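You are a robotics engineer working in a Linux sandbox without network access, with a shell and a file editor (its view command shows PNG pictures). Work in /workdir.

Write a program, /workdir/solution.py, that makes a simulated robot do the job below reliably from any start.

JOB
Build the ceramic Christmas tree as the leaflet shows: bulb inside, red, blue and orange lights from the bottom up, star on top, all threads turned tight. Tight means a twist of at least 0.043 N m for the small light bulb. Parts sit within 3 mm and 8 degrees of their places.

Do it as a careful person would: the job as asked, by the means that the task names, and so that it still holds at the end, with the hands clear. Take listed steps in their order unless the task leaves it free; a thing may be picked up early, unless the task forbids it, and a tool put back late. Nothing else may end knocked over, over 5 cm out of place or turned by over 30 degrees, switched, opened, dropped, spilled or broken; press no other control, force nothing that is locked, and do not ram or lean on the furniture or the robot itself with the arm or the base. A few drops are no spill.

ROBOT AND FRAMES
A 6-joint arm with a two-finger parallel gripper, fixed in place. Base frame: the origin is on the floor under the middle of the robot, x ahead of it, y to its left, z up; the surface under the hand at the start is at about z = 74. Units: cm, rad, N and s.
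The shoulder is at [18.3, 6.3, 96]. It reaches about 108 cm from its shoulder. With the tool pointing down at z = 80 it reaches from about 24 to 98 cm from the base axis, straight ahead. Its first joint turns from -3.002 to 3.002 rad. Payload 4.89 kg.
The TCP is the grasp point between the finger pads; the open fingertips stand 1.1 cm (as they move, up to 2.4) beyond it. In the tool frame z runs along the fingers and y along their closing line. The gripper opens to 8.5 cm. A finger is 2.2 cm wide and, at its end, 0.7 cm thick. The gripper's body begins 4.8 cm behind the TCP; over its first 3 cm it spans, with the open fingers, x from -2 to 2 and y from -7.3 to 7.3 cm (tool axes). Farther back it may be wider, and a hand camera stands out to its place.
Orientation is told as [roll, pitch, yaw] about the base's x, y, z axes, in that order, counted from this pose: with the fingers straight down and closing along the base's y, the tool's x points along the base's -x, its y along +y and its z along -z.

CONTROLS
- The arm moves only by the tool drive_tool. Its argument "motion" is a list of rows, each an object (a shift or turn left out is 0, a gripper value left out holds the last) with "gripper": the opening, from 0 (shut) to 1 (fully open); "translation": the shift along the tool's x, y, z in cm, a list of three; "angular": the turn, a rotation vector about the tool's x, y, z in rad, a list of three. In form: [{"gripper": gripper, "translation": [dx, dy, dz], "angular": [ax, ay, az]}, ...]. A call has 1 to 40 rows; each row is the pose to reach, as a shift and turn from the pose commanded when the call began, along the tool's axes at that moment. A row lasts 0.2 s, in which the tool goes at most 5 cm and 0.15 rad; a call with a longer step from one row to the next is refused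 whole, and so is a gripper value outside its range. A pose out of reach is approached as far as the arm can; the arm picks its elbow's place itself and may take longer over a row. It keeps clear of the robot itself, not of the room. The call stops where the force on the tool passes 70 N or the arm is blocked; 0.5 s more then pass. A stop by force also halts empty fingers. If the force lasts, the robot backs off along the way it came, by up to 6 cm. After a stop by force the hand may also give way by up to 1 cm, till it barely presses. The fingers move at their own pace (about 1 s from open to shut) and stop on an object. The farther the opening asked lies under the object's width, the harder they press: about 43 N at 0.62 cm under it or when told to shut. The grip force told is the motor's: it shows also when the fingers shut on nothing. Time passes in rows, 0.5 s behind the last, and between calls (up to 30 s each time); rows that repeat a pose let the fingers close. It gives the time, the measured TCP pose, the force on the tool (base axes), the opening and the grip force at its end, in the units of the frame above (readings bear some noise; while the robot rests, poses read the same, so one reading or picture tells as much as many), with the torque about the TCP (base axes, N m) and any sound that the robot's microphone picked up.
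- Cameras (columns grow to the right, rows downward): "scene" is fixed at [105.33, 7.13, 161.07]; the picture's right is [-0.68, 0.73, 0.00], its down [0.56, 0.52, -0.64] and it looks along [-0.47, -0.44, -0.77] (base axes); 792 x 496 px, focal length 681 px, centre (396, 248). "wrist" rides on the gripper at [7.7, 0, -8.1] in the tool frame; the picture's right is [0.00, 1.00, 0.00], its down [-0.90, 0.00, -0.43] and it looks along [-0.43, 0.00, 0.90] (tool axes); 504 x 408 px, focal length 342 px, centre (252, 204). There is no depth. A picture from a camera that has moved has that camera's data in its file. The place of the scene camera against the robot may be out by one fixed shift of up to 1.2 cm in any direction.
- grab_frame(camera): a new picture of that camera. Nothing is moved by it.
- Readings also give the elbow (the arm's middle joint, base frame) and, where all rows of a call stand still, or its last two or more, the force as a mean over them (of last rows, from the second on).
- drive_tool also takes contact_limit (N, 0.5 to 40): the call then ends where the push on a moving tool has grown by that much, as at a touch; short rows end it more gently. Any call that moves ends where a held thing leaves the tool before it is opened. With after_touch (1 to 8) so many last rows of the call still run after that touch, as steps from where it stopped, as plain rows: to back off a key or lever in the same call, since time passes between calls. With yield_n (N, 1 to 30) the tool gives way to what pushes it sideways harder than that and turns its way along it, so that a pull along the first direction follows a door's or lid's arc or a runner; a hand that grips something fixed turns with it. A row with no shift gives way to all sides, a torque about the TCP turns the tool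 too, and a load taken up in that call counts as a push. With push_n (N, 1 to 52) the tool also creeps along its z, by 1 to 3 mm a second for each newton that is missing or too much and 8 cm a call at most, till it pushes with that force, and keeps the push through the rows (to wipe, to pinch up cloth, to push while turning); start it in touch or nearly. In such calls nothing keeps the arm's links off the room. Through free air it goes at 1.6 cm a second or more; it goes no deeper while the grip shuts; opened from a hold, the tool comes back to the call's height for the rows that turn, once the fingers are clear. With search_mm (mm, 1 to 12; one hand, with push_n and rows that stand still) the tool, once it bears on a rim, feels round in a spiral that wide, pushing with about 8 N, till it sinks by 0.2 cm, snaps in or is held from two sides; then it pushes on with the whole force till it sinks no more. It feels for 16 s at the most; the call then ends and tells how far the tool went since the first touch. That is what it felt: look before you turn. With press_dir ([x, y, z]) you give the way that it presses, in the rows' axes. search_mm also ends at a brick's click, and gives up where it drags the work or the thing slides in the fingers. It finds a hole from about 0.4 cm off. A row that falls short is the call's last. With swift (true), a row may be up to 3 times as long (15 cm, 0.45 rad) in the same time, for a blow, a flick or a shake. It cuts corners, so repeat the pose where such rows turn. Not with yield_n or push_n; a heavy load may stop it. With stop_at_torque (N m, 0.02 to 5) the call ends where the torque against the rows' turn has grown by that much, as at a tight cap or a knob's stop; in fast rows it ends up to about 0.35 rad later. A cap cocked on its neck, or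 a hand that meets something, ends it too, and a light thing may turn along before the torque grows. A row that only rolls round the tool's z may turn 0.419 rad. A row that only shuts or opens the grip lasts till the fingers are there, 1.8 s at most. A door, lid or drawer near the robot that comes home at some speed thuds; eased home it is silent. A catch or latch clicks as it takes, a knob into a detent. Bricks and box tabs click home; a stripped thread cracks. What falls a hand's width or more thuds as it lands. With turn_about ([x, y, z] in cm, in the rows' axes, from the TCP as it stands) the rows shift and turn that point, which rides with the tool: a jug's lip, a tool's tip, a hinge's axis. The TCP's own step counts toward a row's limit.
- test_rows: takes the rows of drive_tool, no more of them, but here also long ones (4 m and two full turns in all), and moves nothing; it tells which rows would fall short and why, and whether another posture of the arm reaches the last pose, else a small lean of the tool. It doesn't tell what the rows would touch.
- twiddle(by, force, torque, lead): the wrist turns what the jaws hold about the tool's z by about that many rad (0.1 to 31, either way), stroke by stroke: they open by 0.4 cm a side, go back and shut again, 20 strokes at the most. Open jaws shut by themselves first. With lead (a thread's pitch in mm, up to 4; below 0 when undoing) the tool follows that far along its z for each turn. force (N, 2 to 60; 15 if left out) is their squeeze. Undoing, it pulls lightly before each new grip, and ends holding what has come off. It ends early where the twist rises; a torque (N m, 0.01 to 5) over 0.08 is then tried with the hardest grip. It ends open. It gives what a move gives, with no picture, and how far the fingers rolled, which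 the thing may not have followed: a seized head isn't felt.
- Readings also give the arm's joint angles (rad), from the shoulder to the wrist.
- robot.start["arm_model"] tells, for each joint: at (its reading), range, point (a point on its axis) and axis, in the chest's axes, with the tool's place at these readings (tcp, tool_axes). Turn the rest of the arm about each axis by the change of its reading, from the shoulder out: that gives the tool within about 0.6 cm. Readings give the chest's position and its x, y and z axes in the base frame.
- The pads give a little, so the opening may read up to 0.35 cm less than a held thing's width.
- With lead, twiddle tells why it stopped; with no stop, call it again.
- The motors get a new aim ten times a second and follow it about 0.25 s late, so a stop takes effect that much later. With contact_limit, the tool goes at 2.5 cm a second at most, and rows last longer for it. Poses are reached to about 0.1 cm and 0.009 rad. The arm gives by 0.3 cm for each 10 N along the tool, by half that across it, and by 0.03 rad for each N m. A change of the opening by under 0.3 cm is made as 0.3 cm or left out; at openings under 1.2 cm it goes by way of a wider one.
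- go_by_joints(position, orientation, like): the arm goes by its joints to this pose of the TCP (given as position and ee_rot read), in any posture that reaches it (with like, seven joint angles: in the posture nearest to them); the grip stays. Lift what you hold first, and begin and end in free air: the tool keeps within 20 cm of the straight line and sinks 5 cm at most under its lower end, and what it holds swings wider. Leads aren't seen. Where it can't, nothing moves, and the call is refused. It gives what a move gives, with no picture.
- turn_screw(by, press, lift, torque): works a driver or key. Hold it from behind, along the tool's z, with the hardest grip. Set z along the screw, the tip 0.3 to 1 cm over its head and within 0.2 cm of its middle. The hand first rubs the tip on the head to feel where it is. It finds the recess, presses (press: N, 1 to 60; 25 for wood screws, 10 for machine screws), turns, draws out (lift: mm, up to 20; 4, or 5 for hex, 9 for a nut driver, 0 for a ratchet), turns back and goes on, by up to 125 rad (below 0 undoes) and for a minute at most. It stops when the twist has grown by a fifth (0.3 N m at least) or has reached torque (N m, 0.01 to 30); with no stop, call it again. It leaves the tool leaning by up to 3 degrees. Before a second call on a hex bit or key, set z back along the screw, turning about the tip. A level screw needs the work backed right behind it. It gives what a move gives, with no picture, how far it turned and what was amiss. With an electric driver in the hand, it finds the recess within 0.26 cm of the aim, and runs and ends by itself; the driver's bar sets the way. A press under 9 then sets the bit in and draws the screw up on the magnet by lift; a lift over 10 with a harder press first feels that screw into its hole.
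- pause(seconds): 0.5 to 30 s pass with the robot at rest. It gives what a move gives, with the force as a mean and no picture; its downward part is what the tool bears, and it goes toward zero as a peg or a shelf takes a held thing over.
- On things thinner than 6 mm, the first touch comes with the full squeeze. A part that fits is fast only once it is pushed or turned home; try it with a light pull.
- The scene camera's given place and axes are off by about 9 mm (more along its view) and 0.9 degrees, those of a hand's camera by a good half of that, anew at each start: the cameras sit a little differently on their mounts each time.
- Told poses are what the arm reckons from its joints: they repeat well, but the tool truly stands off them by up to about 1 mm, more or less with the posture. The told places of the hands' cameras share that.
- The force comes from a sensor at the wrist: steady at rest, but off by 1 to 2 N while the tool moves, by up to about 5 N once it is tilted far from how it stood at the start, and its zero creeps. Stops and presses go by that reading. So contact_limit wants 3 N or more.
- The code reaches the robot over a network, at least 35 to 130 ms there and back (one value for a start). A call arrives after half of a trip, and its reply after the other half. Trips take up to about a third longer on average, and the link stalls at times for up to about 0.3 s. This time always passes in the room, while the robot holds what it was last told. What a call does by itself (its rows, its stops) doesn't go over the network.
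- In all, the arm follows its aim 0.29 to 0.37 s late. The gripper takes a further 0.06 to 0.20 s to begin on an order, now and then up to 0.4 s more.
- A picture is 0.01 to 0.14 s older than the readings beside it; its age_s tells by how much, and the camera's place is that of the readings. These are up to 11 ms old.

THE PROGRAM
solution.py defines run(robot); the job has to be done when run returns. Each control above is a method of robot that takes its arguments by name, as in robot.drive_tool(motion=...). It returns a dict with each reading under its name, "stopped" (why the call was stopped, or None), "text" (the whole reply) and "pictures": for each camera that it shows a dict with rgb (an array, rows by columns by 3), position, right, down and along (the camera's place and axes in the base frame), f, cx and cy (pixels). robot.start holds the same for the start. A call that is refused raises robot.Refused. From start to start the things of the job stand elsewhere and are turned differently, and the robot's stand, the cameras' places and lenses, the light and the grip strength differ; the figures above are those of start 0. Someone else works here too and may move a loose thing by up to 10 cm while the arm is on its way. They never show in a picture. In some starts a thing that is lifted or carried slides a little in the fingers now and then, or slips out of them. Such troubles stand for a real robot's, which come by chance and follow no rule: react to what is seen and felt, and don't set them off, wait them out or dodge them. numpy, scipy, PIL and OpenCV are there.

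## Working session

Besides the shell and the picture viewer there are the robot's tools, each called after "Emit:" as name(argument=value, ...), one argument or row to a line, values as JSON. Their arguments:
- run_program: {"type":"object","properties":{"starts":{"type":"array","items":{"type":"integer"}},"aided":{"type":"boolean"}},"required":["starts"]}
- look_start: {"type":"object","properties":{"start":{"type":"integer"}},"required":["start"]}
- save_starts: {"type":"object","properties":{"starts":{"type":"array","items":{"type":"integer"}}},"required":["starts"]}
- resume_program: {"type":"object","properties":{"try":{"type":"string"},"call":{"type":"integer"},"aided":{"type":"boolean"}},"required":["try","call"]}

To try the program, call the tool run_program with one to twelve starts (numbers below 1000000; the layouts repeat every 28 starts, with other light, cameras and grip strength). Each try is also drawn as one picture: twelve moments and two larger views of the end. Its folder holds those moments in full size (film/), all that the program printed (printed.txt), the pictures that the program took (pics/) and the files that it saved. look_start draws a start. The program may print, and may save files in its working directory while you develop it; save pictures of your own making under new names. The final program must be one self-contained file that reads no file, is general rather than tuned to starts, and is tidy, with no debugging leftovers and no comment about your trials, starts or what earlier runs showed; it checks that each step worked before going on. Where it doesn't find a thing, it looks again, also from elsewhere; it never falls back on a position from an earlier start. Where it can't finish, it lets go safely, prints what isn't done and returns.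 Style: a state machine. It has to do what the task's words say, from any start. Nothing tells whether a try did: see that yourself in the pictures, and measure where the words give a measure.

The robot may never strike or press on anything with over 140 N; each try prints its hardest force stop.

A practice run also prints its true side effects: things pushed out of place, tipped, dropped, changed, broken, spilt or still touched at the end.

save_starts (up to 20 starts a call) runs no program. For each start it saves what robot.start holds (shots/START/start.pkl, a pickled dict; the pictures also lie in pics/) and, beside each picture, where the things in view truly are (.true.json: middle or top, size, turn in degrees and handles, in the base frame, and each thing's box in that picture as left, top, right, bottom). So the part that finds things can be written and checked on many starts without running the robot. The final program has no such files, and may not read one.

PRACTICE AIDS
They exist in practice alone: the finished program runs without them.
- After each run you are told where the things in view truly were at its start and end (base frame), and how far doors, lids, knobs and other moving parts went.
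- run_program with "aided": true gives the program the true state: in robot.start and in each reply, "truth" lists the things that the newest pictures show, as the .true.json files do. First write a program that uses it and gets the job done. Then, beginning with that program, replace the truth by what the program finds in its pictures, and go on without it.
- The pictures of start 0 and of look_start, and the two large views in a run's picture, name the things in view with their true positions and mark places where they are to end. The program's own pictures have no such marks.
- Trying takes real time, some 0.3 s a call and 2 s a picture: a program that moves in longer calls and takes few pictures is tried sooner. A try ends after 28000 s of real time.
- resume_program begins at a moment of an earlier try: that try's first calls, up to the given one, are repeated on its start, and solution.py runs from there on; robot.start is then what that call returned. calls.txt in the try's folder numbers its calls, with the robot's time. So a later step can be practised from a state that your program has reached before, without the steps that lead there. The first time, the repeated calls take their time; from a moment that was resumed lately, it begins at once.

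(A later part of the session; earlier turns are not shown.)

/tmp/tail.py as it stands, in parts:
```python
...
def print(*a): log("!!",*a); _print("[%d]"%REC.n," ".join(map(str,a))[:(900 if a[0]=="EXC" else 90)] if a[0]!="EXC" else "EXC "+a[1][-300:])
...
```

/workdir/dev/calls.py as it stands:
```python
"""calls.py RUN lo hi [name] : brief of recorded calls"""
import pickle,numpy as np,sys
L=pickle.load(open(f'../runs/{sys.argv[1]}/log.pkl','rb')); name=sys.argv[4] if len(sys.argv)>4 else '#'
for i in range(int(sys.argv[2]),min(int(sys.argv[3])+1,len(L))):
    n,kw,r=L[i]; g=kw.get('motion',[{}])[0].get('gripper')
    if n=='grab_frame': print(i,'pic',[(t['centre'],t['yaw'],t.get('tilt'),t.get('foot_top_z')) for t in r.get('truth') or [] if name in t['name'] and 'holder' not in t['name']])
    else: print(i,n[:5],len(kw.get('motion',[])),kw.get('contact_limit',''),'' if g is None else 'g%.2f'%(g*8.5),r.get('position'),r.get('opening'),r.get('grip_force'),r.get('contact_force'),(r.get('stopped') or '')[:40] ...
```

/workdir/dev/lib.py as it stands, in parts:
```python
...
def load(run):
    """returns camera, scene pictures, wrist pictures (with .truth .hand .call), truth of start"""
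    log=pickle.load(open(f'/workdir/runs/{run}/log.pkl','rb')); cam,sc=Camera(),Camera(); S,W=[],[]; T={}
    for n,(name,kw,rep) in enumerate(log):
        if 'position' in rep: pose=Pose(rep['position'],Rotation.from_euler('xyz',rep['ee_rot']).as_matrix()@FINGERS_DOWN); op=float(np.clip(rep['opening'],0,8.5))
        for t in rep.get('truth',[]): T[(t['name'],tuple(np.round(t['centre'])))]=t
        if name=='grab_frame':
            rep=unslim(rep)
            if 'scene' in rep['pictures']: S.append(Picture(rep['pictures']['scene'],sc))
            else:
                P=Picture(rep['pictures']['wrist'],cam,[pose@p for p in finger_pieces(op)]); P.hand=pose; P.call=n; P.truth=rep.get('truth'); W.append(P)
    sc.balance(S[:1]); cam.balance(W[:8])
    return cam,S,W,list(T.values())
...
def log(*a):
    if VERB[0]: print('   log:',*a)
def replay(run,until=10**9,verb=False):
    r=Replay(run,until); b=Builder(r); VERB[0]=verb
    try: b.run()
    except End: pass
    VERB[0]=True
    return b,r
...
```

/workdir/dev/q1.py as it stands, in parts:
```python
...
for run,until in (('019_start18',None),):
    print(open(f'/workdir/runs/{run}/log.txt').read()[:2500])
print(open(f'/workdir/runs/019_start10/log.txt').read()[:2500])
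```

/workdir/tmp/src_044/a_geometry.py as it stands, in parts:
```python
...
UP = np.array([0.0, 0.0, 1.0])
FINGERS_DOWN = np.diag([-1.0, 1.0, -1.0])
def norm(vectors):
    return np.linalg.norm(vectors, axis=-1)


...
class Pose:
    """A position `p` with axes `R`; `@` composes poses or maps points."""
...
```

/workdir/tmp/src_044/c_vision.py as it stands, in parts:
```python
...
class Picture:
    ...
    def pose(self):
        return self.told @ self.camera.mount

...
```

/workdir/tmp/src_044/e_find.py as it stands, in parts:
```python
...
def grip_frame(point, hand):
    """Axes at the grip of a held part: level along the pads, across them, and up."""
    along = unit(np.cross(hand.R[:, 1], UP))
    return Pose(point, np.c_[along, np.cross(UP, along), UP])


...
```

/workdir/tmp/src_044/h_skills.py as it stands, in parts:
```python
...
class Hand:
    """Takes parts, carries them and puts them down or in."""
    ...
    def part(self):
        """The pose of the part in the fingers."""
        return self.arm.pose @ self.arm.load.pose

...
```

View /tmp/a.png

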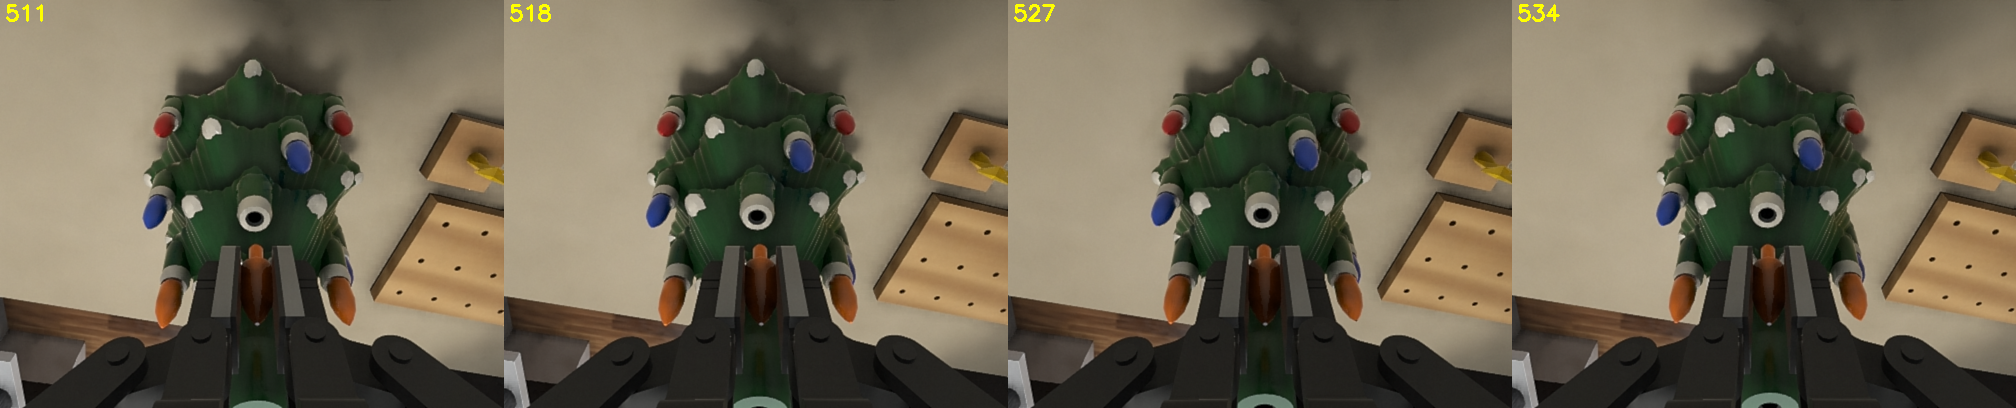

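```bash
cd /workdir/dev; sed -n '/^def grip_frame/,/^def measure_held_tree/p' ../src/e_find.py; cat h1.py; grep -h "held .* light" ../runs/04[0145]_*/log.txt | sed 's/.*light \[//; s/\].*//' | awk '{print $3}' | sort -n | awk '{a[NR]=$1} END{print NR, a[1],a[2],a[3],a[4],a[5],a[int(NR*.05)],a[int(NR*.25)],a[int(NR*.5)],a[int(NR*.75)],a[int(NR*.95)],a[NR-4],a[NR-3],a[NR-2],a[NR-1],a[NR]}'; grep -h "insert .* light" ../runs/04[0145]_*/log.txt | wc -l;  grep "insert .* light" ../runs/04[0145]_*/log.txt | grep "sunk 0\.\|sunk -" | cut -c9-120
```

```text
def grip_frame(point, hand):
    """Axes at the grip of a held part: level along the pads, across them, and up."""
    along = unit(np.cross(hand.R[:, 1], UP))
    return Pose(point, np.c_[along, np.cross(UP, along), UP])


def measure_held_tree(taken, frame, picture):
from lib import *
run=sys.argv[1]; lo,hi=int(sys.argv[2]),int(sys.argv[3]); ims=[]
old=Hand.look_at_load
def new(s):
    before=s.part; P=old(s); r=s.arm.robot; k=s.arm.load.kind
    if r.n>=lo:
        mid={'bulb':2.6,'star':3.35,'tree':10.05}.get(k.name,1.9)
        c=s.part@(mid*UP); T=[t for t in r.log[r.n][2]['truth'] if k.name.split()[0] in t['name'] and 'holder' not in t['name'] and 'foot' not in t['name']]
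        t=min(T,key=lambda t:norm(t['centre']-c)) if T else None
        R=s.arm.pose.R
        print(r.n,k.name,'lean',s.hold.lean,'before',(before@(mid*UP)-t['centre'])@R if t else None,'after',(c-t['centre'])@R if t else None,'tilt %.0f %.0f true'%(np.degrees(before.tilt),np.degrees(s.part.tilt)),t and t['tilt'],'h %.2f'%s.part.p[2])
        im=cv2.resize(P.rgb[150:390,172:332],None,fx=2,fy=2,interpolation=cv2.INTER_CUBIC)
        for _,px,_,_ in contour(P,k.outline,s.part):
            for u in px: cv2.circle(im,tuple(np.round((u-[172,150])*2+.5).astype(int)),0,(0,255,0),1)
        cv2.putText(im,str(r.n),(5,20),0,.6,(255,255,0),2); ims.append(im) if (len(sys.argv)<5 or str(r.n) in sys.argv[4:]) else 0
    return P
Hand.look_at_load=new
replay(run,hi); tile(ims[:10],5,'/tmp/a.png',0.9)
296 -0.18 -0.16 -0.16 -0.16 -0.15 -0.13 -0.03 0.02 0.06 0.14 0.17 0.17 0.19 0.24 0.24
296
041_start177/log.txt:[180] insert red light lean 0.25 miss [0. 0.] sunk 0.26/1.15 now [0.03 0.02] tilt 0.02
041_start177/log.txt:[213] insert red light lean 0.12 miss [0. 0.] sunk 0.30/1.15 now [-0.02 -0.  ] tilt 0.01
041_start177/log.txt:[225] insert red light lean 0.12 miss [0. 0.] sunk 0.30/1.15 now [-0.05 -0.02] tilt 0.01
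041_start177/log.txt:[233] insert red light lean 0.12 miss [0.17 0.  ] sunk 0.19/1.15 now [0.2 0. ] tilt 0.01
041_start177/log.txt:[241] insert red light lean 0.12 miss [0.   0.17] sunk 0.28/1.15 now [-0.05  0.16] tilt 0.0
041_start177/log.txt:[311] insert blue light lean 0.25 miss [0. 0.] sunk 0.21/1.15 now [-0.04  0.01] tilt 0.00
041_start177/log.txt:[318] insert blue light lean 0.25 miss [0. 0.] sunk 0.28/1.15 now [-0.03  0.08] tilt 0.00
041_start177/log.txt:[326] insert blue light lean 0.25 miss [0.17 0.  ] sunk 0.19/1.15 now [0.16 0.06] tilt 0.00
041_start177/log.txt:[355] insert blue light lean 0.12 miss [0. 0.] sunk 0.39/1.15 now [-0.07 -0.04] tilt 0.01
041_start177/log.txt:[364] insert blue light lean 0.12 miss [0. 0.] sunk 0.28/1.15 now [-0.04 -0.02] tilt 0.00
041_start177/log.txt:[371] insert blue light lean 0.12 miss [0.17 0.  ] sunk 0.11/1.15 now [0.15 0.01] tilt 0.00
041_start177/log.txt:[378] insert blue light lean 0.12 miss [0.   0.17] sunk 0.27/1.15 now [-0.04  0.08] tilt 0.
041_start177/log.txt:[515] insert orange light lean 0.12 miss [0. 0.] sunk 0.21/1.15 now [ 0.02 -0.01] tilt 0.01
041_start177/log.txt:[522] insert orange light lean 0.12 miss [0. 0.] sunk 0.27/1.15 now [0.   0.04] tilt 0.01
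041_start177/log.txt:[529] insert orange light lean 0.12 miss [0.17 0.  ] sunk 0.16/1.15 now [0.17 0.06] tilt 0.
045_start203/log.txt:[303] insert red light lean 0.12 miss [0. 0.] sunk 0.44/1.15 now [-0.02  0.05] tilt 0.01
045_start203/log.txt:[373] insert blue light lean 0.25 miss [0. 0.] sunk 0.23/1.15 now [-0.    0.03] tilt 0.01
045_start203/log.txt:[381] insert blue light lean 0.25 miss [0. 0.] sunk 0.22/1.15 now [0.02 0.01] tilt 0.00
045_start203/log.txt:[392] insert blue light lean 0.25 miss [0.17 0.  ] sunk 0.11/1.15 now [ 0.15 -0.06] tilt 0.
045_start203/log.txt:[515] insert orange light lean 0.12 miss [0. 0.] sunk 0.33/1.15 now [0.   0.03] tilt 0.00
045_start203/log.txt:[524] insert orange light lean 0.12 miss [0. 0.] sunk 0.33/1.15 now [-0.01 -0.01] tilt 0.00
045_start203/log.txt:[531] insert orange light lean 0.12 miss [0.17 0.  ] sunk 0.22/1.15 now [0.17 0.02] tilt 0.
045_start203/log.txt:[612] insert orange light lean 0.12 miss [0. 0.] sunk 0.44/1.15 now [-0.06  0.07] tilt 0.00
045_start203/log.txt:[622] insert orange light lean 0.12 miss [0. 0.] sunk 0.39/1.15 now [-0.03  0.08] tilt 0.00
045_start203/log.txt:[629] insert orange light lean 0.12 miss [0.17 0.  ] sunk 0.23/1.15 now [ 0.24 -0.1 ] tilt 
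045_start204/log.txt:[269] insert red light lean 0.85 miss [0. 0.] sunk 0.72/0.51 now [-0.01 -0.05] tilt 0.01
045_start204/log.txt:[372] insert blue light lean 0.85 miss [0. 0.] sunk 0.71/0.53 now [-0.01 -0.01] tilt 0.01
045_start205/log.txt:[188] insert red light lean 0.25 miss [0. 0.] sunk 0.36/1.15 now [0.04 0.08] tilt 0.00
045_start205/log.txt:[195] insert red light lean 0.25 miss [0. 0.] sunk 0.32/1.15 now [0.02 0.13] tilt 0.00
045_start205/log.txt:[202] insert red light lean 0.25 miss [0.17 0.  ] sunk 0.22/1.15 now [0.19 0.08] tilt 0.00
045_start205/log.txt:[397] insert orange light lean 0.12 miss [0. 0.] sunk 0.40/1.15 now [0.   0.07] tilt 0.01
045_start208/log.txt:[200] insert red light lean 0.25 miss [0. 0.] sunk 0.38/1.15 now [0.02 0.  ] tilt 0.00
045_start208/log.txt:[234] insert red light lean 0.12 miss [0. 0.] sunk 0.28/1.15 now [ 0.01 -0.03] tilt 0.00
045_start216/log.txt:[543] insert orange light lean 0.12 miss [0. 0.] sunk 0.99/1.12 now [ 0.01 -0.04] tilt 0.00
```

```bash
cd /workdir/dev; sed -n '/^def measure_held(/,/^def /p' ../src/e_find.py; cat > t11.py <<'E'
from lib import *
import lib,sys
for run in sys.argv[1:]:
    rows=[]
    oh=Hand.hover_over
    L=pickle.load(open(f'/workdir/runs/{run}/log.pkl','rb'))
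    def ho(s,hole):
        way,mouth=oh(s,hole); r=s.arm.robot; k=s.arm.load.kind
        if 'light' in k.name and hole.rim==0.5 and not any(x[0] is hole for x in rows):
            F=grip_frame(np.zeros(3),s.arm.pose).R
            T=[t for t in L[r.n][2]['truth'] if k.name.split()[0] in t['name'] and 'holder' not in t['name']]
            c=s.part@(1.9*UP); t=min(T,key=lambda t:norm(t['centre']-c))
            dead=(s.arm.pose@s.taken_so)@(1.9*UP)
            # true socket: where the light truly ends
            ends=[np.array(u['centre']) for n in range(r.n+1,min(r.n+60,len(L))) for u in (L[n][2].get('truth') or []) if u['name']==t['name'] and norm(np.array(u['centre'])-mouth-0.75*UP)<0.5]
            e=np.mean(ends,0) if ends else np.full(3,np.nan)
            rows.append((hole,(dead-t['centre'])@F,(c-t['centre'])@F,(mouth+0.75*UP-e)@F,(hole.mouth+0.75*UP-e)@F))
        return way,mouth
    Hand.hover_over=ho
    b,r=replay(run)
    Hand.hover_over=oh
    A=np.array([x[1:] for x in rows])
    print(run,'mount',b.arm.camera.mount.p,'n',len(A))
    for i,n in enumerate(['dead','held','mouth seen','mouth model']): print('  %-12s'%n,np.nanmean(A[:,i],0),np.nanstd(A[:,i],0))
    print('  aim err     ',np.nanmean(A[:,2]-A[:,1],0),np.nanstd(A[:,2]-A[:,1],0),flush=True)
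E
(python t11.py 045_start203 045_start208 045_start200 045_start222 > /tmp/o1.txt 2>&1 & python t11.py 045_start205 045_start202 045_start214 045_start221 > /tmp/o2.txt 2>&1; wait); cat /tmp/o1.txt /tmp/o2.txt | grep -v "built\|:"
```

```text
def measure_held(kind, taken, last, frame, picture):
    """The pose of a part that was `taken` so, and may have slid down or turned since.

    A swivel between the pads hardly shows, so it is believed only if it fits much better.
    """
    spin = 0.25 if kind is STAR else 1e-4
    (slid, plain), (swivelled, better) = (
        fit_shape(kind.outline, taken, [picture], (1e-4, 0.05, 0.3, 0.08, swivel, spin), 10.0,
                  frame, last) for swivel in (1e-4, 0.15))
    log('share %.2f %.2f' % (plain, better))
    return swivelled if better > plain + 0.18 else slid


045_start203 mount [-0.11 -0.01  0.07] n 13
  dead         [ 0.08 -0.02  0.06] [0.06 0.05 0.05]
  held         [ 0.08 -0.02  0.01] [0.06 0.06 0.07]
  mouth seen   [0.03 0.01 0.19] [0.09 0.06 0.04]
  mouth model  [0.09 0.02 0.19] [0.08 0.07 0.04]
  aim err      [-0.06  0.04  0.18] [0.07 0.05 0.1 ]
045_start208 mount [-0.65 -0.52 -1.01] n 12
  dead         [ 0.08  0.   -0.04] [0.02 0.03 0.03]
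  held         [ 0.08  0.01 -0.05] [0.02 0.06 0.04]
  mouth seen   [0.04 0.01 0.06] [0.06 0.05 0.02]
  mouth model  [0.08 0.02 0.06] [0.08 0.07 0.02]
  aim err      [-0.05 -0.    0.12] [0.05 0.05 0.04]
045_start200 mount [ 0.6  -0.09  0.23] n 12
  dead         [ 0.05 -0.    0.02] [0.05 0.04 0.03]
  held         [0.05 0.01 0.04] [0.05 0.08 0.06]
  mouth seen   [0.05 0.   0.1 ] [0.03 0.07 0.02]
  mouth model  [ 0.07 -0.06  0.1 ] [0.06 0.03 0.02]
  aim err      [-0.   -0.01  0.06] [0.05 0.06 0.05]
045_start222 mount [ 0.01  0.11 -0.82] n 12
  dead         [-0.03  0.01 -0.04] [0.04 0.03 0.03]
  held         [-0.03  0.02  0.05] [0.04 0.03 0.06]
  mouth seen   [-0.02  0.01  0.02] [0.04 0.06 0.02]
  mouth model  [-0.01  0.03  0.02] [0.05 0.05 0.02]
  aim err      [ 0.01 -0.01 -0.02] [0.06 0.06 0.07]
045_start205 mount [-0.   -0.25 -0.16] n 12
  dead         [ 0.08  0.01 -0.04] [0.03 0.04 0.03]
  held         [ 0.08 -0.01 -0.06] [0.03 0.05 0.04]
  mouth seen   [ 0.05 -0.02  0.02] [0.04 0.06 0.02]
  mouth model  [ 0.07 -0.04  0.02] [0.03 0.05 0.02]
  aim err      [-0.03 -0.01  0.08] [0.05 0.05 0.05]
045_start202 mount [ 0.18 -0.07 -0.51] n 12
  dead         [ 0.07 -0.   -0.11] [0.05 0.04 0.03]
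  held         [ 0.07 -0.02 -0.12] [0.05 0.05 0.06]
  mouth seen   [ 0.02 -0.03  0.  ] [0.07 0.06 0.02]
  mouth model  [ 0.08 -0.03  0.  ] [0.08 0.09 0.02]
  aim err      [-0.05 -0.01  0.12] [0.06 0.05 0.06]
045_start214 mount [0.03 0.13 0.28] n 12
  dead         [0.05 0.01 0.02] [0.04 0.03 0.03]
  held         [ 0.05 -0.    0.01] [0.04 0.03 0.04]
  mouth seen   [0.05 0.   0.09] [0.05 0.05 0.02]
  mouth model  [ 0.09 -0.    0.09] [0.07 0.05 0.02]
  aim err      [-0.01  0.    0.08] [0.05 0.05 0.04]
045_start221 mount [-0.48  0.07  0.59] n 12
  dead         [ 0.04 -0.   -0.01] [0.04 0.04 0.03]
  held         [ 0.04  0.   -0.02] [0.04 0.05 0.03]
  mouth seen   [0.   0.02 0.07] [0.04 0.04 0.02]
  mouth model  [0.06 0.01 0.07] [0.05 0.05 0.02]
  aim err      [-0.03  0.02  0.09] [0.02 0.05 0.05]
```

```bash
cd /workdir/dev; sed -i "s#^    print(run,'mount'#    np.save(f'/tmp/aim_{run}.npy',A)\n    print(run,'mount'#" t11.py; (python t11.py 045_start203 045_start208 045_start200 045_start222 045_start201 045_start204 > /tmp/o1.txt 2>&1 & python t11.py 045_start205 045_start202 045_start214 045_start221 045_start219 044_start206 > /tmp/o2.txt 2>&1; wait); cat > t12.py <<'E'
import numpy as np,glob
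np.set_printoptions(precision=3,suppress=True)
A=np.vstack([np.load(f) for f in glob.glob('/tmp/aim_*.npy')]); A=A[np.isfinite(A).all((1,2))]; print(len(A))
for hn,h in (('dead',A[:,0]),('held',A[:,1]),('both',(A[:,0]+A[:,1])/2)):
    for w in (0,.3,.5,.7,1):
        e=(w*A[:,3]+(1-w)*A[:,2]-h)[:,:2]
        print(hn,'model share',w,e.mean(0),e.std(0),'rms %.3f'%np.sqrt((e**2).sum(1).mean()),'>.17: %d'%(np.hypot(*e.T)>.17).sum())
print(np.percentile(np.hypot(*(A[:,3]-A[:,2])[:,:2].T),[50,90,99]))
E
python t12.py
```

```text
145
dead model share 0 [-0.018  0.003] [0.057 0.066] rms 0.089 >.17: 4
dead model share 0.3 [-0.007  0.001] [0.053 0.064] rms 0.083 >.17: 2
dead model share 0.5 [ 0.    -0.001] [0.053 0.064] rms 0.083 >.17: 2
dead model share 0.7 [ 0.008 -0.003] [0.055 0.067] rms 0.087 >.17: 3
dead model share 1 [ 0.019 -0.006] [0.061 0.074] rms 0.098 >.17: 5
held model share 0 [-0.018  0.001] [0.057 0.053] rms 0.080 >.17: 2
held model share 0.3 [-0.007 -0.001] [0.053 0.056] rms 0.077 >.17: 1
held model share 0.5 [ 0.    -0.003] [0.053 0.061] rms 0.081 >.17: 1
held model share 0.7 [ 0.008 -0.005] [0.055 0.067] rms 0.087 >.17: 4
held model share 1 [ 0.019 -0.008] [0.061 0.078] rms 0.101 >.17: 8
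both model share 0 [-0.018  0.002] [0.057 0.057] rms 0.082 >.17: 3
both model share 0.3 [-0.007 -0.   ] [0.053 0.057] rms 0.078 >.17: 2
both model share 0.5 [ 0.    -0.002] [0.053 0.059] rms 0.080 >.17: 2
both model share 0.7 [ 0.008 -0.004] [0.055 0.064] rms 0.085 >.17: 4
both model share 1 [ 0.019 -0.007] [0.061 0.074] rms 0.098 >.17: 7
[0.067 0.131 0.22 ]
```

```bash
cd /workdir/dev; cat > t13.py <<'E'
from lib import *
import sys
for run in sys.argv[1:]:
    L=pickle.load(open(f'/workdir/runs/{run}/log.pkl','rb')); prev=None
    for l in open(f'/workdir/runs/{run}/log.txt'):
        if '] insert' in l and 'light' in l:
            n=int(l[1:l.index(']')]); sunk=float(l.split('sunk ')[1].split('/')[0]); now=np.array(l.split('now [')[1].split(']')[0].split(),float)
            R=Rotation.from_euler('xyz',L[n][2]['ee_rot']).as_matrix()@FINGERS_DOWN; F=grip_frame(np.zeros(3),Pose(R=R)).R
            d=(np.r_[now,0]@F)[:2]
            if sunk<0.5: print('miss',d,end=' '); prev=1
            elif prev: print('HIT',d,run); prev=None
E
python t13.py 041_start177 045_start203 045_start205 045_start208; python calls.py 045_start216 281 290 | cut -c1-120; sed -n '/^\[2[5-9][0-9]\]/p' ../runs/045_start216/log.txt | cut -c1-120
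```

```text
miss [ 0.03 -0.02] HIT [ 0.1  -0.03] 041_start177
miss [0.02 0.01] miss [0.04 0.04] miss [-0.19 -0.07] miss [ 0.1  -0.13] HIT [0.12 0.08] 041_start177
miss [0.02 0.04] miss [0.08 0.02] miss [ 0.04 -0.17] HIT [0.15 0.  ] 041_start177
miss [0.07 0.03] miss [0.04 0.01] miss [-0.15  0.01] miss [ 0.03 -0.08] HIT [0.14 0.01] 041_start177
miss [-0.02 -0.01] miss [ 0.03 -0.02] miss [-0.03 -0.18] HIT [ 0.16 -0.04] 041_start177
miss [ 0.05 -0.03] HIT [0.05 0.03] 045_start203
miss [0.03 0.  ] miss [ 0.01 -0.02] miss [-0.04 -0.16] HIT [0.16 0.01] 045_start203
miss [ 0.03 -0.01] miss [-0.01  0.01] miss [-0.02 -0.17] HIT [ 0.21 -0.03] 045_start203
miss [0.08 0.04] miss [0.08 0.01] miss [-0.16 -0.21] HIT [ 0.2  -0.02] 045_start203
miss [ 0.09 -0.02] miss [0.13 0.02] miss [ 0.13 -0.16] HIT [0.2  0.03] 045_start205
miss [ 0.06 -0.03] HIT [ 0.07 -0.03] 045_start205
miss [-0.   -0.02] HIT [0.09 0.03] 045_start208
miss [-0.    0.03] HIT [0.07 0.01] 045_start208
281 drive 17 4.0  [67.36, -44.32, 83.73] 1.28 21.5 [-0.2, -0.3, 0.9] stopped in row 15: the force on the tool
282 drive 2  g2.28 [67.36, -44.32, 83.72] 2.23 0.0 [-0.1, -0.5, 0.5] 
283 drive 6   [67.37, -44.3, 87.05] 2.23 0.0 [-0.2, -0.7, -0.5] 
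284 pic []
285 drive 18   [51.28, -63.25, 84.49] 2.23 0.1 [0.2, -0.1, -0.4] 
286 drive 2  g8.50 [51.28, -63.25, 84.49] 8.53 0.1 [0.1, 0.3, 0.0] 
287 pic []
288 drive 9   [51.31, -63.19, 108.98] 8.53 0.1 [-0.3, 0.3, -0.1] 
289 pic []
290 drive 11   [44.53, -61.53, 114.47] 8.53 0.1 [-0.7, 0.5, 0.4] 
[256] share 0.76 0.76
[256] held red light [ 0.   -0.    0.04] turn [ 0. -0.  0.]
[258] insert red light lean 0.25 miss [0. 0.] sunk 1.20/1.15 now [-0.05  0.04] tilt 0.00
[261] STATE decide
[261] STATE fit_light
[277] share 0.71 0.69
[277] held red light [ 0.   -0.03  0.02] turn [ 0. -0.  0.]
[281] insert red light lean 0.25 miss [0. 0.] sunk 1.21/1.15 now [-0.06 -0.  ] tilt 0.00
[284] STATE decide
[284] STATE fit_light
[287] !! fit_light: no free way to a place to look from
[287] STATE recover
[287] STATE survey
```

```bash
cd /workdir; wc -l src/*; cat src/h_skills.py
```

```text
   155 src/a_geometry.py
   169 src/b_parts.py
   396 src/c_vision.py
   310 src/d_arm.py
   226 src/e_find.py
   447 src/f_world.py
   326 src/g_plan.py
   232 src/h_skills.py
   353 src/i_builder.py
  2614 total
# ---------------------------------------------------------------------------------------------
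# Handling parts
# ---------------------------------------------------------------------------------------------

TIGHT = 0.065       # N m, half as much again as the bulb needs
THREAD_PITCH = 2.5  # mm
THREAD_TURN = 2 * np.pi * 10.0 * (THREAD_LENGTH - BULB.stem) / THREAD_PITCH
MISSES = np.vstack([np.zeros((2, 3)), ring(0.17, 0.0, 4), ring(0.36, 0.0, 7)])  # aims, in turn


class Hand:
    """Takes parts, carries them and puts them down or in."""

    def __init__(self, arm, world):
        self.arm, self.world = arm, world
        self.hold = None
        self.taken_from = None      # the pose that the part in the fingers had
        self.taken_so = None        # and how it sat in them at first

    @property
    def part(self):
        """The pose of the part in the fingers."""
        return self.arm.pose @ self.arm.load.pose

    def still_holds(self):
        arm = self.arm
        return (arm.load is not None and arm.grip_force > 2.0
                and (self.hold.rakes or abs(arm.opening - self.hold.grip.width) < 0.28))

    def place_exactly(self, goal):
        """The arm stops up to a millimetre off, so go on till it is nearer."""
        self.arm.move(goal, 1.0)
        for _ in range(5):
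            error = goal.p - self.arm.pose.p
            if norm(error * [1.0, 1.0, 0.4]) < 0.06:
                break
            self.arm.shift(0.7 * error)

    def grasp(self, thing, hold):
        """Close the fingers on a part; returns the way by which they came."""
        arm, world, kind = self.arm, self.world, thing.kind
        way = way_to_pick(thing, hold, world.around(thing))
        if way is None:
            raise Setback(f"the hand does not get at the {kind.name}")
        arm.travel(way.hover, world.obstacles(), hold.opening)
        if kind not in (TREE, STAR):
            thing.pose = way.place
        way.hand = way.hand.shifted(self.last_look(thing, hold))
        self.place_exactly(way.hand.shifted(way.exit * 0.75))
        if arm.move(way.hand, 0.45, touch=5.0):
            if norm(arm.pose.p - way.hand.p) > 0.45:
                raise Setback(f"the fingers met something on the way to the {kind.name}")
            arm.shift(0.12 * UP)
        elif kind is STAR and hold.lying:   # it lies askew, with its points on the ground
            arm.shift(-1.5 * UP, 0.1, touch=3.5)
            arm.shift((fingertip(kind.lying_grip.width) - fingertip(hold.opening) - 0.1) * UP)
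        self.close(hold)
        held = arm.pose.inverse() @ thing.pose
        held.p[1] -= (held @ hold.grip.frame).p[1]
        arm.load, self.hold = Thing(kind, held), hold
        self.taken_from, self.taken_so = thing.pose, held
        if not self.still_holds():
            arm.load = None
            raise Setback(f"the fingers did not close on the {kind.name}")
        world.remove(thing)
        return way

    def close(self, hold):
        """Squeeze the part; a weak grip, or a part that turns between the pads, asks for more."""
        arm, kind = self.arm, hold.kind
        asked = max(hold.grip.width - kind.squeeze, 0.0)
        arm.grip(asked)
        while arm.grip_force < 10.0 and asked > max(kind.grip.width - kind.squeeze - 0.1, 0.4):
            asked -= 0.4
            arm.grip(asked)

    def pick(self, thing, hold):
        arm, way = self.arm, self.grasp(thing, hold)
        if not thing.lies:
            arm.shift(1.3 * thing.pose.axis, 0.5)
        if thing.kind is TREE:
            self.look_at_load()
            if self.part.p[2] < thing.pose.p[2] + 0.7:
                self.world.put(self.put_back())
                raise Setback("the tree slides in the fingers")
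        arm.move(Pose(way.hover.p, arm.aim), 1.0)
        if not self.still_holds():
            raise Setback(f"the {thing.kind.name} did not come along")

    def put_back(self):
        """Lower the part till something bears it, and let go."""
        way_down = (self.world.table - 0.6 - self.part.p[2]) * UP
        self.arm.shift(way_down, 0.2, touch=self.arm.load.kind.firm)
        return self.let_go(5.0 * UP)

    def nudge(self, thing, hold, goal):
        """Lift a standing part a little, and set it down at a point close by."""
        arm = self.arm
        self.grasp(thing, hold)
        arm.shift(0.6 * UP, 0.3)
        self.place_exactly(Pose(arm.pose.p + (goal - self.part.p) * [1.0, 1.0, 0.0], arm.aim))
        self.press(goal[2], thing.kind.firm)
        return self.let_go(5.0 * UP)

    def last_look(self, thing, hold):
        """See that a part is still there just before the grasp; returns how far off it is."""
        picture, kind, point = self.arm.picture(), thing.kind, (thing.pose @ hold.grip.frame).p
        if not picture.shows(point, 12):
            return np.zeros(3)
        pose, share = fit_shape(kind.outline, thing.pose, [picture],
                                (0.15, 0.15, 0.02, 0.02, 0.02, 1e-3), 8.0, Pose(point))
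        shift = (pose @ hold.grip.frame).p - point
        if share < 0.35 or norm(shift) > 0.5:
            raise Setback(f"the {kind.name} is not where it was")
        thing.pose = thing.pose.shifted(shift)
        return shift

    def look_at_load(self):
        """See whether the part still sits in the fingers as it was taken; returns the picture."""
        arm, load = self.arm, self.arm.load
        if not self.still_holds():
            raise Setback(f"the {load.kind.name} has left the fingers")
        picture = arm.picture()
        taken = arm.pose @ self.taken_so
        frame = grip_frame((taken @ self.hold.grip.frame).p, arm.pose)
        seen = (measure_held_tree(taken, frame, picture) if load.kind is TREE
                else measure_held(load.kind, taken, self.part, frame, picture))
        log('held', load.kind.name, (seen @ (taken.inverse() @ frame.p) - frame.p) @ frame.R, 'turn', rotation_vector(seen.R @ taken.R.T) @ frame.R)
        load.pose = arm.pose.inverse() @ seen
        return picture

    def press(self, height, force, pace=0.15):
        """Lower the part straight down to where it should bear; False if nothing bears it."""
        arm, reached = self.arm, np.inf
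        while arm.shift((height - 0.55 - self.part.p[2]) * UP, pace, touch=force):
            if self.part.p[2] > reached - 0.08 or self.part.p[2] < height + 0.15:
                return True
            reached = self.part.p[2]
            arm.shift(0.25 * UP, 0.25)
        return False

    def hover_over(self, hole):
        """Bring the part upright over a hole; returns the way in and where the mouth is seen."""
        arm, world, kind = self.arm, self.world, self.arm.load.kind
        obstacles = world.obstacles()
        below = world.obstacles([world.foot, world.bulb]) if kind is TREE else obstacles
        for _ in range(4):
            way = way_to_hole(hole, self.hold, arm.load.pose, below)
            if way is None:
                raise Setback(f"the hand does not get at the place for the {kind.name}")
            arm.travel(way.hover, obstacles)
            mouth = find_hole(self.look_at_load(), hole)
            askew = norm(rotation_vector(self.part.R @ way.place.R.T)[:3 if kind is STAR else 2])
            if askew < 0.06 and norm(self.part.p - way.place.p - way.exit) < 0.5:
                return way, mouth
        raise Setback(f"the {kind.name} does not keep still in the fingers")

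    def insert(self, hole):
        """Put the part into a hole, feeling round for it if need be, and let go."""
        arm, kind = self.arm, self.arm.load.kind
        for miss in MISSES:
            way, mouth = self.hover_over(hole)
            depth = self.hold.depth(arm.load.pose, hole)
            over = Pose(arm.pose.p + mouth + miss + 0.6 * UP - self.part.p, arm.aim)
            if kind is TREE and arm.move(over, 0.45, touch=kind.weight):
                arm.move(way.hover, 1.0)
                raise Setback("the tree met something on its way down")
            self.place_exactly(over)
            borne = self.press(mouth[2] - depth, kind.firm)
            sunk = mouth[2] - self.part.p[2]
            log('insert', kind.name, 'lean', self.hold.lean, 'miss', miss[:2], 'sunk %.2f/%.2f' % (sunk, depth), 'now', (self.part.p - mouth)[:2], 'tilt %.2f' % self.part.tilt)
            if borne and sunk > (0.25 if kind is BULB else depth - 0.35):
                return self.let_go(min(hole.rise, 5.0) * UP)
            arm.shift((way.hover.p[2] - arm.pose.p[2]) * UP, 0.6)
            if not borne:
                break
        raise Setback(f"the {kind.name} does not go into its place")

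    def set_down(self, places):
        """Put the part down so that it has one of these poses."""
        arm, kind, obstacles = self.arm, self.arm.load.kind, self.world.obstacles()
        way = best_way(places, self.hold, arm.load.pose, obstacles, 5.0)
        if way is None:
            raise Setback(f"the hand does not get at the place for the {kind.name}")
        arm.travel(way.hover, obstacles)
        height = way.place.p[2]
        if not arm.shift((height + 0.9 - self.part.p[2]) * UP, 0.45, touch=kind.firm):
            self.press(height, kind.firm)
        log('set_down', kind.name, self.part.p - way.place.p, 'tilt %.2f' % self.part.tilt)
        if self.part.p[2] > height + (2.5 if kind is TREE else 1.5):
            arm.move(way.hover, 1.0)
            raise Setback(f"the {kind.name} met something on its way down")
        return self.let_go(5.0 * UP)

    def let_go(self, exit):
        """Open the fingers and draw them off the part, which is returned as it was left."""
        arm = self.arm
        thing = Thing(arm.load.kind, self.part)
        arm.grip(self.hold.release)
        arm.load = None
        top = Pose(arm.pose.p + exit, arm.aim)
        goals = [top.shifted(-step * top.axis * [1.0, 1.0, 0.0]) for step in np.arange(0, 6, 0.5)]
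        arm.move(goals[np.argmax(Posture(goals).spare > 0.1)], 1.0)
        return thing

    def screw_in(self, bulb):
        """Turn the bulb in till the twist rises; if that is early, till it does so twice."""
        arm, world = self.arm, self.world
        hold = Hold(BULB, 0.0)
        hand = Pose((bulb.pose @ hold.grip.frame).p + hold.contact[2] * UP,
                    hand_axes(bearing(bulb.pose.p - ARM_BASE)))
        arm.travel(hand.shifted(5.0 * UP), world.obstacles(), 4.0)
        if not shows_colour(bulb, [arm.picture()]):
            raise Setback("the bulb is not in its socket")
        self.place_exactly(hand.shifted(3.5 * UP))
        if arm.move(hand, 0.45, touch=5.0):
            raise Setback("the fingers met something on the way to the bulb")
        rolled, stiff, tight = 0.0, False, False
        for _ in range(9):
            reply = arm.note(arm.robot.twiddle(by=6.0, force=15.0, torque=TIGHT, lead=THREAD_PITCH))
            rolled += abs(reply["fingers rolled"])
            was_stiff, stiff = stiff, "twist" in (reply["stopped"] or "")
            tight = stiff and (was_stiff or rolled > 0.85 * THREAD_TURN)
            log('twiddle', reply["fingers rolled"], reply["stopped"], arm.pose.p - hand.p, reply["ft_torque"])
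            if tight or (reply["stopped"] and not stiff):
                break
        arm.grip(4.0)
        arm.move(Pose(hand.p + 5.0 * UP, arm.aim), 1.0)
        if not tight:
            raise Setback("the bulb does not get tight")
```

```bash
cd /workdir; cat src/i_builder.py
```

```text
# ---------------------------------------------------------------------------------------------
# The job
# ---------------------------------------------------------------------------------------------

class Builder:
    """The state machine. Each state is a method that returns the next state."""

    MOST_SETBACKS = 30
    MOST_SETBACKS_IN_A_ROW = 7
    MOST_STEPS = 200

    def __init__(self, robot):
        self.arm = Arm(robot)
        self.world = World()
        self.scout = Scout(self.arm, self.world)
        self.planner = Planner(self.world)
        self.hand = Hand(self.arm, self.world)
        self.site = None        # where the tree is to be built
        self.centred = False    # whether the tree has been seen to sit right on its foot
        self.corrections = collections.Counter()
        # The last two are raised where a fit makes no sense of a picture.
        self.troubles = Setback, robot.Refused, ValueError, cv2.error

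    def run(self):
        state, setbacks = self.survey, []
        for _ in range(self.MOST_STEPS):
            try:
                log('STATE', state.__name__)
                state = state()
            except self.troubles as trouble:
                print(f"{state.__name__}: {trouble}")
                setbacks.append(len(self.undone()))
                if (len(setbacks) >= self.MOST_SETBACKS
                        or setbacks.count(setbacks[-1]) >= self.MOST_SETBACKS_IN_A_ROW):
                    break
                state = self.recover
            if state is None:
                print("The tree is built.")
                return
        self.give_up()

    def undone(self):
        world = self.world
        steps = ["bulb screwed tight"] * (not world.bulb_tight)
        steps += ["tree on its foot"] * (not world.tree_on_foot)
        return steps + [f"{seat(Pose(), place).kind.name} (place {place + 1})"
                        for place in PLACES if place not in world.fitted]

    def loose(self, kind):
        for thing in self.world.loose:
            if thing.kind is kind:
                return thing
        raise Setback(f"the {kind.name} is not to be seen")

    # -- States ---------------------------------------------------------------------------------

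    def survey(self):
        self.scout.survey()
        if self.site is not None and apart(self.world.foot.pose.p, self.site) > 1.5:
            self.site = None
        return self.decide

    def decide(self):
        """Go on with the first step of the leaflet that is not done."""
        world = self.world
        if not world.tree_on_foot:
            if self.site is None:
                self.site = self.planner.choose_site()
                log('site', self.site, 'foot', world.foot.pose.p)
            if world.perched() and not self.corrections["light"]:
                return self.secure_light
            if self.planner.in_the_way(self.site):
                return self.make_room
            if apart(world.foot.pose.p, self.site) > 1.5:
                return self.move_foot
            if world.bulb is None:
                return self.insert_bulb
            return self.place_tree if world.bulb_tight else self.tighten_bulb
        if not self.centred:
            return self.centre_tree
        if len(world.fitted - {TOP}) < len(SOCKETS):
            return self.fit_light
        return self.check if TOP in world.fitted else self.fit_star

    def secure_light(self):
        """Stand a light that leans on something in the board, before it falls into a corner."""
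        light = self.world.perched()[0]
        self.corrections["light"] += 1
        if self.scout.inspect(light) and light in self.world.perched():
            self.park(light)
        return self.decide

    def make_room(self):
        """Stand a light that the tree would hit in the board."""
        lights = self.planner.in_the_way(self.site)
        self.park(max(lights, key=lambda light: self.room_round(light)))
        return self.decide

    def move_foot(self):
        """Bring the foot to where the hand gets at all sides of the tree."""
        world, foot = self.world, self.world.foot
        around = world.around(foot)
        places = [upright(self.site, foot.pose.yaw + spin) for spin in SPINS]
        found = best_hold(holds_for(foot), lambda hold: way_to_pick(foot, hold, around),
                          lambda hold: best_way(places, hold, hold.pose, around, 5.0))
        if found is None:
            self.site = None
            raise Setback("the foot cannot be carried")
        self.hand.pick(foot, found[0])
        world.foot = self.hand.set_down(places)
        world.foot.pose = upright((*world.foot.pose.p[:2], world.table))
        self.scout.inspect_foot()
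        return self.decide

    def insert_bulb(self):
        world, bulb = self.world, self.loose(BULB)
        if not self.scout.inspect(bulb):
            return self.decide
        hole = Hole(world.foot.pose @ (SOCKET_HEIGHT * UP), colour="dark")
        around = world.obstacles([bulb])
        found = best_hold(holds_for(bulb), lambda hold: way_to_pick(bulb, hold, around),
                          lambda hold: way_to_hole(hole, hold, hold.pose, around))
        if found is None:
            self.free_up(bulb)
            return self.decide
        self.hand.pick(bulb, found[0])
        world.bulb = self.hand.insert(hole)
        self.scout.inspect_foot()
        if world.bulb is None:
            raise Setback("the bulb has not stayed in its socket")
        return self.decide

    def tighten_bulb(self):
        self.hand.screw_in(self.world.bulb)
        self.world.bulb_tight = True
        return self.decide

    def place_tree(self):
        world, tree = self.world, self.world.tree
        self.scout.inspect_foot()
        if not world.bulb_tight:
            raise Setback("the bulb has not stayed in its socket")
        yaws = [yaw for _, yaw in self.planner.tree_yaws(world.foot.pose.p)] or [0.0]
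        self.scout.inspect_tree()
        collar, bare = collar_of(world.foot.pose), world.obstacles([tree, world.foot, world.bulb])
        hold = self.hold_on(tree, lambda hold: way_to_hole(collar, hold, hold.pose, bare))
        self.centred, self.corrections["tree"] = False, 0
        self.hand.pick(tree, hold)
        for yaw in yaws:
            collar.yaws = yaw + np.arange(4) * np.pi / 2
            if way_to_hole(collar, hold, self.arm.load.pose, bare):
                break
        world.tree = self.hand.insert(collar)
        self.scout.inspect_tree()
        log('tree on foot', world.tree.pose.p - world.foot.pose.p, 'tilt %.3f' % world.tree.pose.tilt)
        return self.decide

    def centre_tree(self):
        world, tree = self.world, self.world.tree
        self.centred = apart(tree.pose.p, world.foot.pose.p) < 0.2 or self.corrections["tree"] >= 2
        if not self.centred:
            self.corrections["tree"] += 1
            world.tree = self.hand.nudge(tree, self.hold_on(tree),
                                         world.foot.pose @ (SEAT_HEIGHT * UP))
            self.scout.inspect_tree()
            log('tree on foot', world.tree.pose.p - world.foot.pose.p, 'tilt %.3f' % world.tree.pose.tilt)
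        return self.decide

    def fit_light(self):
        world = self.world
        colour = next(colour for place, (colour, _) in enumerate(SOCKETS)
                      if place not in world.fitted)
        light, hold, place = self.planner.next_light(colour)
        if hold is None:
            self.park(light)
        elif self.scout.inspect(light):
            hole, around = hole_of(world.tree.pose, place), world.obstacles([light])
            self.hand.pick(light, self.hold_on(
                light, lambda hold: way_to_hole(hole, hold, hold.pose, around)))
            self.hand.insert(hole)
            self.confirm(place)
        return self.decide

    def fit_star(self):
        world, star = self.world, self.loose(STAR)
        self.scout.inspect_tree()
        if len(world.fitted) < len(SOCKETS):
            raise Setback("a light is missing from the tree")
        if not self.scout.inspect(star):
            return self.decide
        self.set_on_top(star)
        return self.decide

    def check(self):
        """Look the finished tree over, and take the hand away."""
        world = self.world
        self.scout.inspect_tree()
        if self.undone():
            raise Setback("a part is missing from the tree")
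        star, place = self.scout.inspect_star(), seat(world.tree.pose, TOP)
        askew = max(abs(wrap(star.pose.yaw - place.pose.yaw, np.pi / 2)), star.pose.tilt - 0.05)
        log('star', star.spot - place.spot, 'askew %.3f tilt %.3f' % (askew, star.pose.tilt))
        if (askew > 0.09 or norm(star.spot - place.spot) > 0.35) and self.corrections["star"] < 2:
            self.corrections["star"] += 1
            world.fitted.discard(TOP)
            world.loose.append(star)
            self.set_on_top(star)
            return self.decide
        self.scout.rise()
        return None

    def recover(self):
        """Free the hand, then look at everything anew."""
        self.put_away()
        return self.survey

    def give_up(self):
        for step in (self.put_away, self.let_go, self.scout.rise):
            try:
                step()
            except self.troubles as trouble:
                print(f"give_up: {trouble}")
        print("Not done: " + (", ".join(self.undone()) or "the last check") + ".")

    # -- Steps that several states share --------------------------------------------------------

    def let_go(self):
        if self.hand.still_holds():
            self.hand.put_back()

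    def hold_on(self, thing, *way_finders):
        """The best hold to take a thing with, for which these functions find their ways too."""
        around = self.world.around(thing)
        found = best_hold(holds_for(thing), lambda hold: way_to_pick(thing, hold, around),
                          *way_finders)
        if found is None:
            raise Setback(f"the hand does not get at the {thing.kind.name}")
        return found[0]

    def room_round(self, thing):
        return min(apart(thing.spot, other.spot) for other in self.world.loose + [self.world.foot]
                   if other is not thing)

    def set_on_top(self, star):
        hole, around = hole_of(self.world.tree.pose, TOP), self.world.obstacles([star])
        found = best_hold(holds_for(star), lambda hold: way_to_pick(star, hold, around),
                          lambda hold: way_to_hole(hole, hold, hold.pose, around))
        if found is None:
            self.free_up(star)
        else:
            self.hand.pick(star, found[0])
            self.hand.insert(hole)
            self.confirm(TOP)

    def confirm(self, place):
        """See that the part just let go of has stayed in its place."""
        self.world.fitted.add(place)
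        if not shows_colour(seat(self.world.tree.pose, place), [self.arm.picture()]):
            raise Setback("a part has not stayed on the tree")

    def board_hole_for(self, hold, held, obstacles):
        """The (way, hole) of the board's best free hole, or (None, None)."""
        tall = [thing.pose.p for thing in (self.world.foot, self.world.tree) if thing is not None]
        holes = sorted(self.planner.free_board_holes(), key=lambda hole: -min(
            [apart(hole.mouth, thing.spot) for thing in self.world.loose]
            + [0.3 * apart(hole.mouth, spot) for spot in tall + [self.site] if spot is not None]))
        for hole in holes:
            way = way_to_hole(hole, hold, held, obstacles)
            if way is not None:
                return way, hole
        return None, None

    def park(self, light):
        """Stand a light in a hole of the board, from where it is easy to take."""
        if not self.scout.inspect(light):
            return
        around = self.world.obstacles([light])
        found = best_hold(holds_for(light), lambda hold: way_to_pick(light, hold, around),
                          lambda hold: self.board_hole_for(hold, hold.pose, around)[0])
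        if found is None:
            self.free_up(light)
        else:
            self.hand.pick(light, found[0])
            self.stand_in_board()

    def stand_in_board(self):
        world = self.world
        hole = self.board_hole_for(self.hand.hold, self.arm.load.pose, world.obstacles())[1]
        if hole is None:
            raise Setback("the hand does not get at the board")
        part = self.hand.insert(hole)
        part.pose = upright(hole.mouth - part.kind.stem * UP, part.pose.yaw)
        world.loose.append(part)
        if not shows_colour(part, [self.arm.picture()]):
            raise Setback(f"the {part.kind.name} has not stayed in the board")

    def free_up(self, thing):
        """Shift a part that cannot be stood up from where it is, or what keeps the hand off it."""
        world, kind, around = self.world, thing.kind, self.world.obstacles([thing])
        for holds in (shifting_holds(kind, kind.lying_grip), raking_holds(kind)) * bool(thing.lies):
            found = best_hold(holds, lambda hold: way_to_pick(thing, hold, around))
            if found is not None:
                self.hand.pick(thing, found[0])
                self.lay_down()
                return
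        if (world.tree_on_foot and thing in self.planner.in_the_way(world.tree.pose.p)
                and thing.spot[2] < world.tree.pose.p[2] and self.corrections["under tree"] < 2):
            self.corrections["under tree"] += 1
            self.lift_tree_off()
            return
        near = [other for other in world.loose if other is not thing and other.kind is not BULB
                and apart(other.spot, thing.spot) < 9.0]
        if not near or self.corrections["neighbour"] >= 6:
            raise Setback(f"the hand does not get at the {kind.name}")
        self.corrections["neighbour"] += 1
        self.park(min(near, key=lambda other: apart(other.spot, thing.spot) + 4.0 * other.lies))

    def lift_tree_off(self):
        tree = self.world.tree
        hold = self.hold_on(tree, lambda hold: self.planner.way_to_rest(tree, hold, hold.pose,
                                                                        self.site))
        self.hand.pick(tree, hold)
        self.lay_down()

    def lay_down(self):
        """Put the part in the fingers down on a free spot, the way up that it had."""
        hand, load = self.hand, self.arm.load
        way = self.planner.way_to_rest(Thing(load.kind, hand.taken_from), hand.hold, load.pose,
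                                       self.site)
        if way is None:
            raise Setback(f"there is no free spot for the {load.kind.name}")
        self.world.put(hand.set_down([way.place]))

    def put_away(self):
        """Leave the hand empty and open, with what it held put down safely."""
        arm, hand = self.arm, self.hand
        if hand.still_holds():
            try:
                if arm.load.kind in (BULB, TREE, FOOT):
                    self.world.put(hand.set_down([hand.taken_from]))
                else:
                    self.stand_in_board()
            except Setback as trouble:
                print(f"put_away: {trouble}")
        if hand.still_holds():
            self.lay_down()
        arm.load = None
        if arm.opening < 2.0:
            arm.grip(2.4)


def run(robot):
    Builder(robot).run()
```

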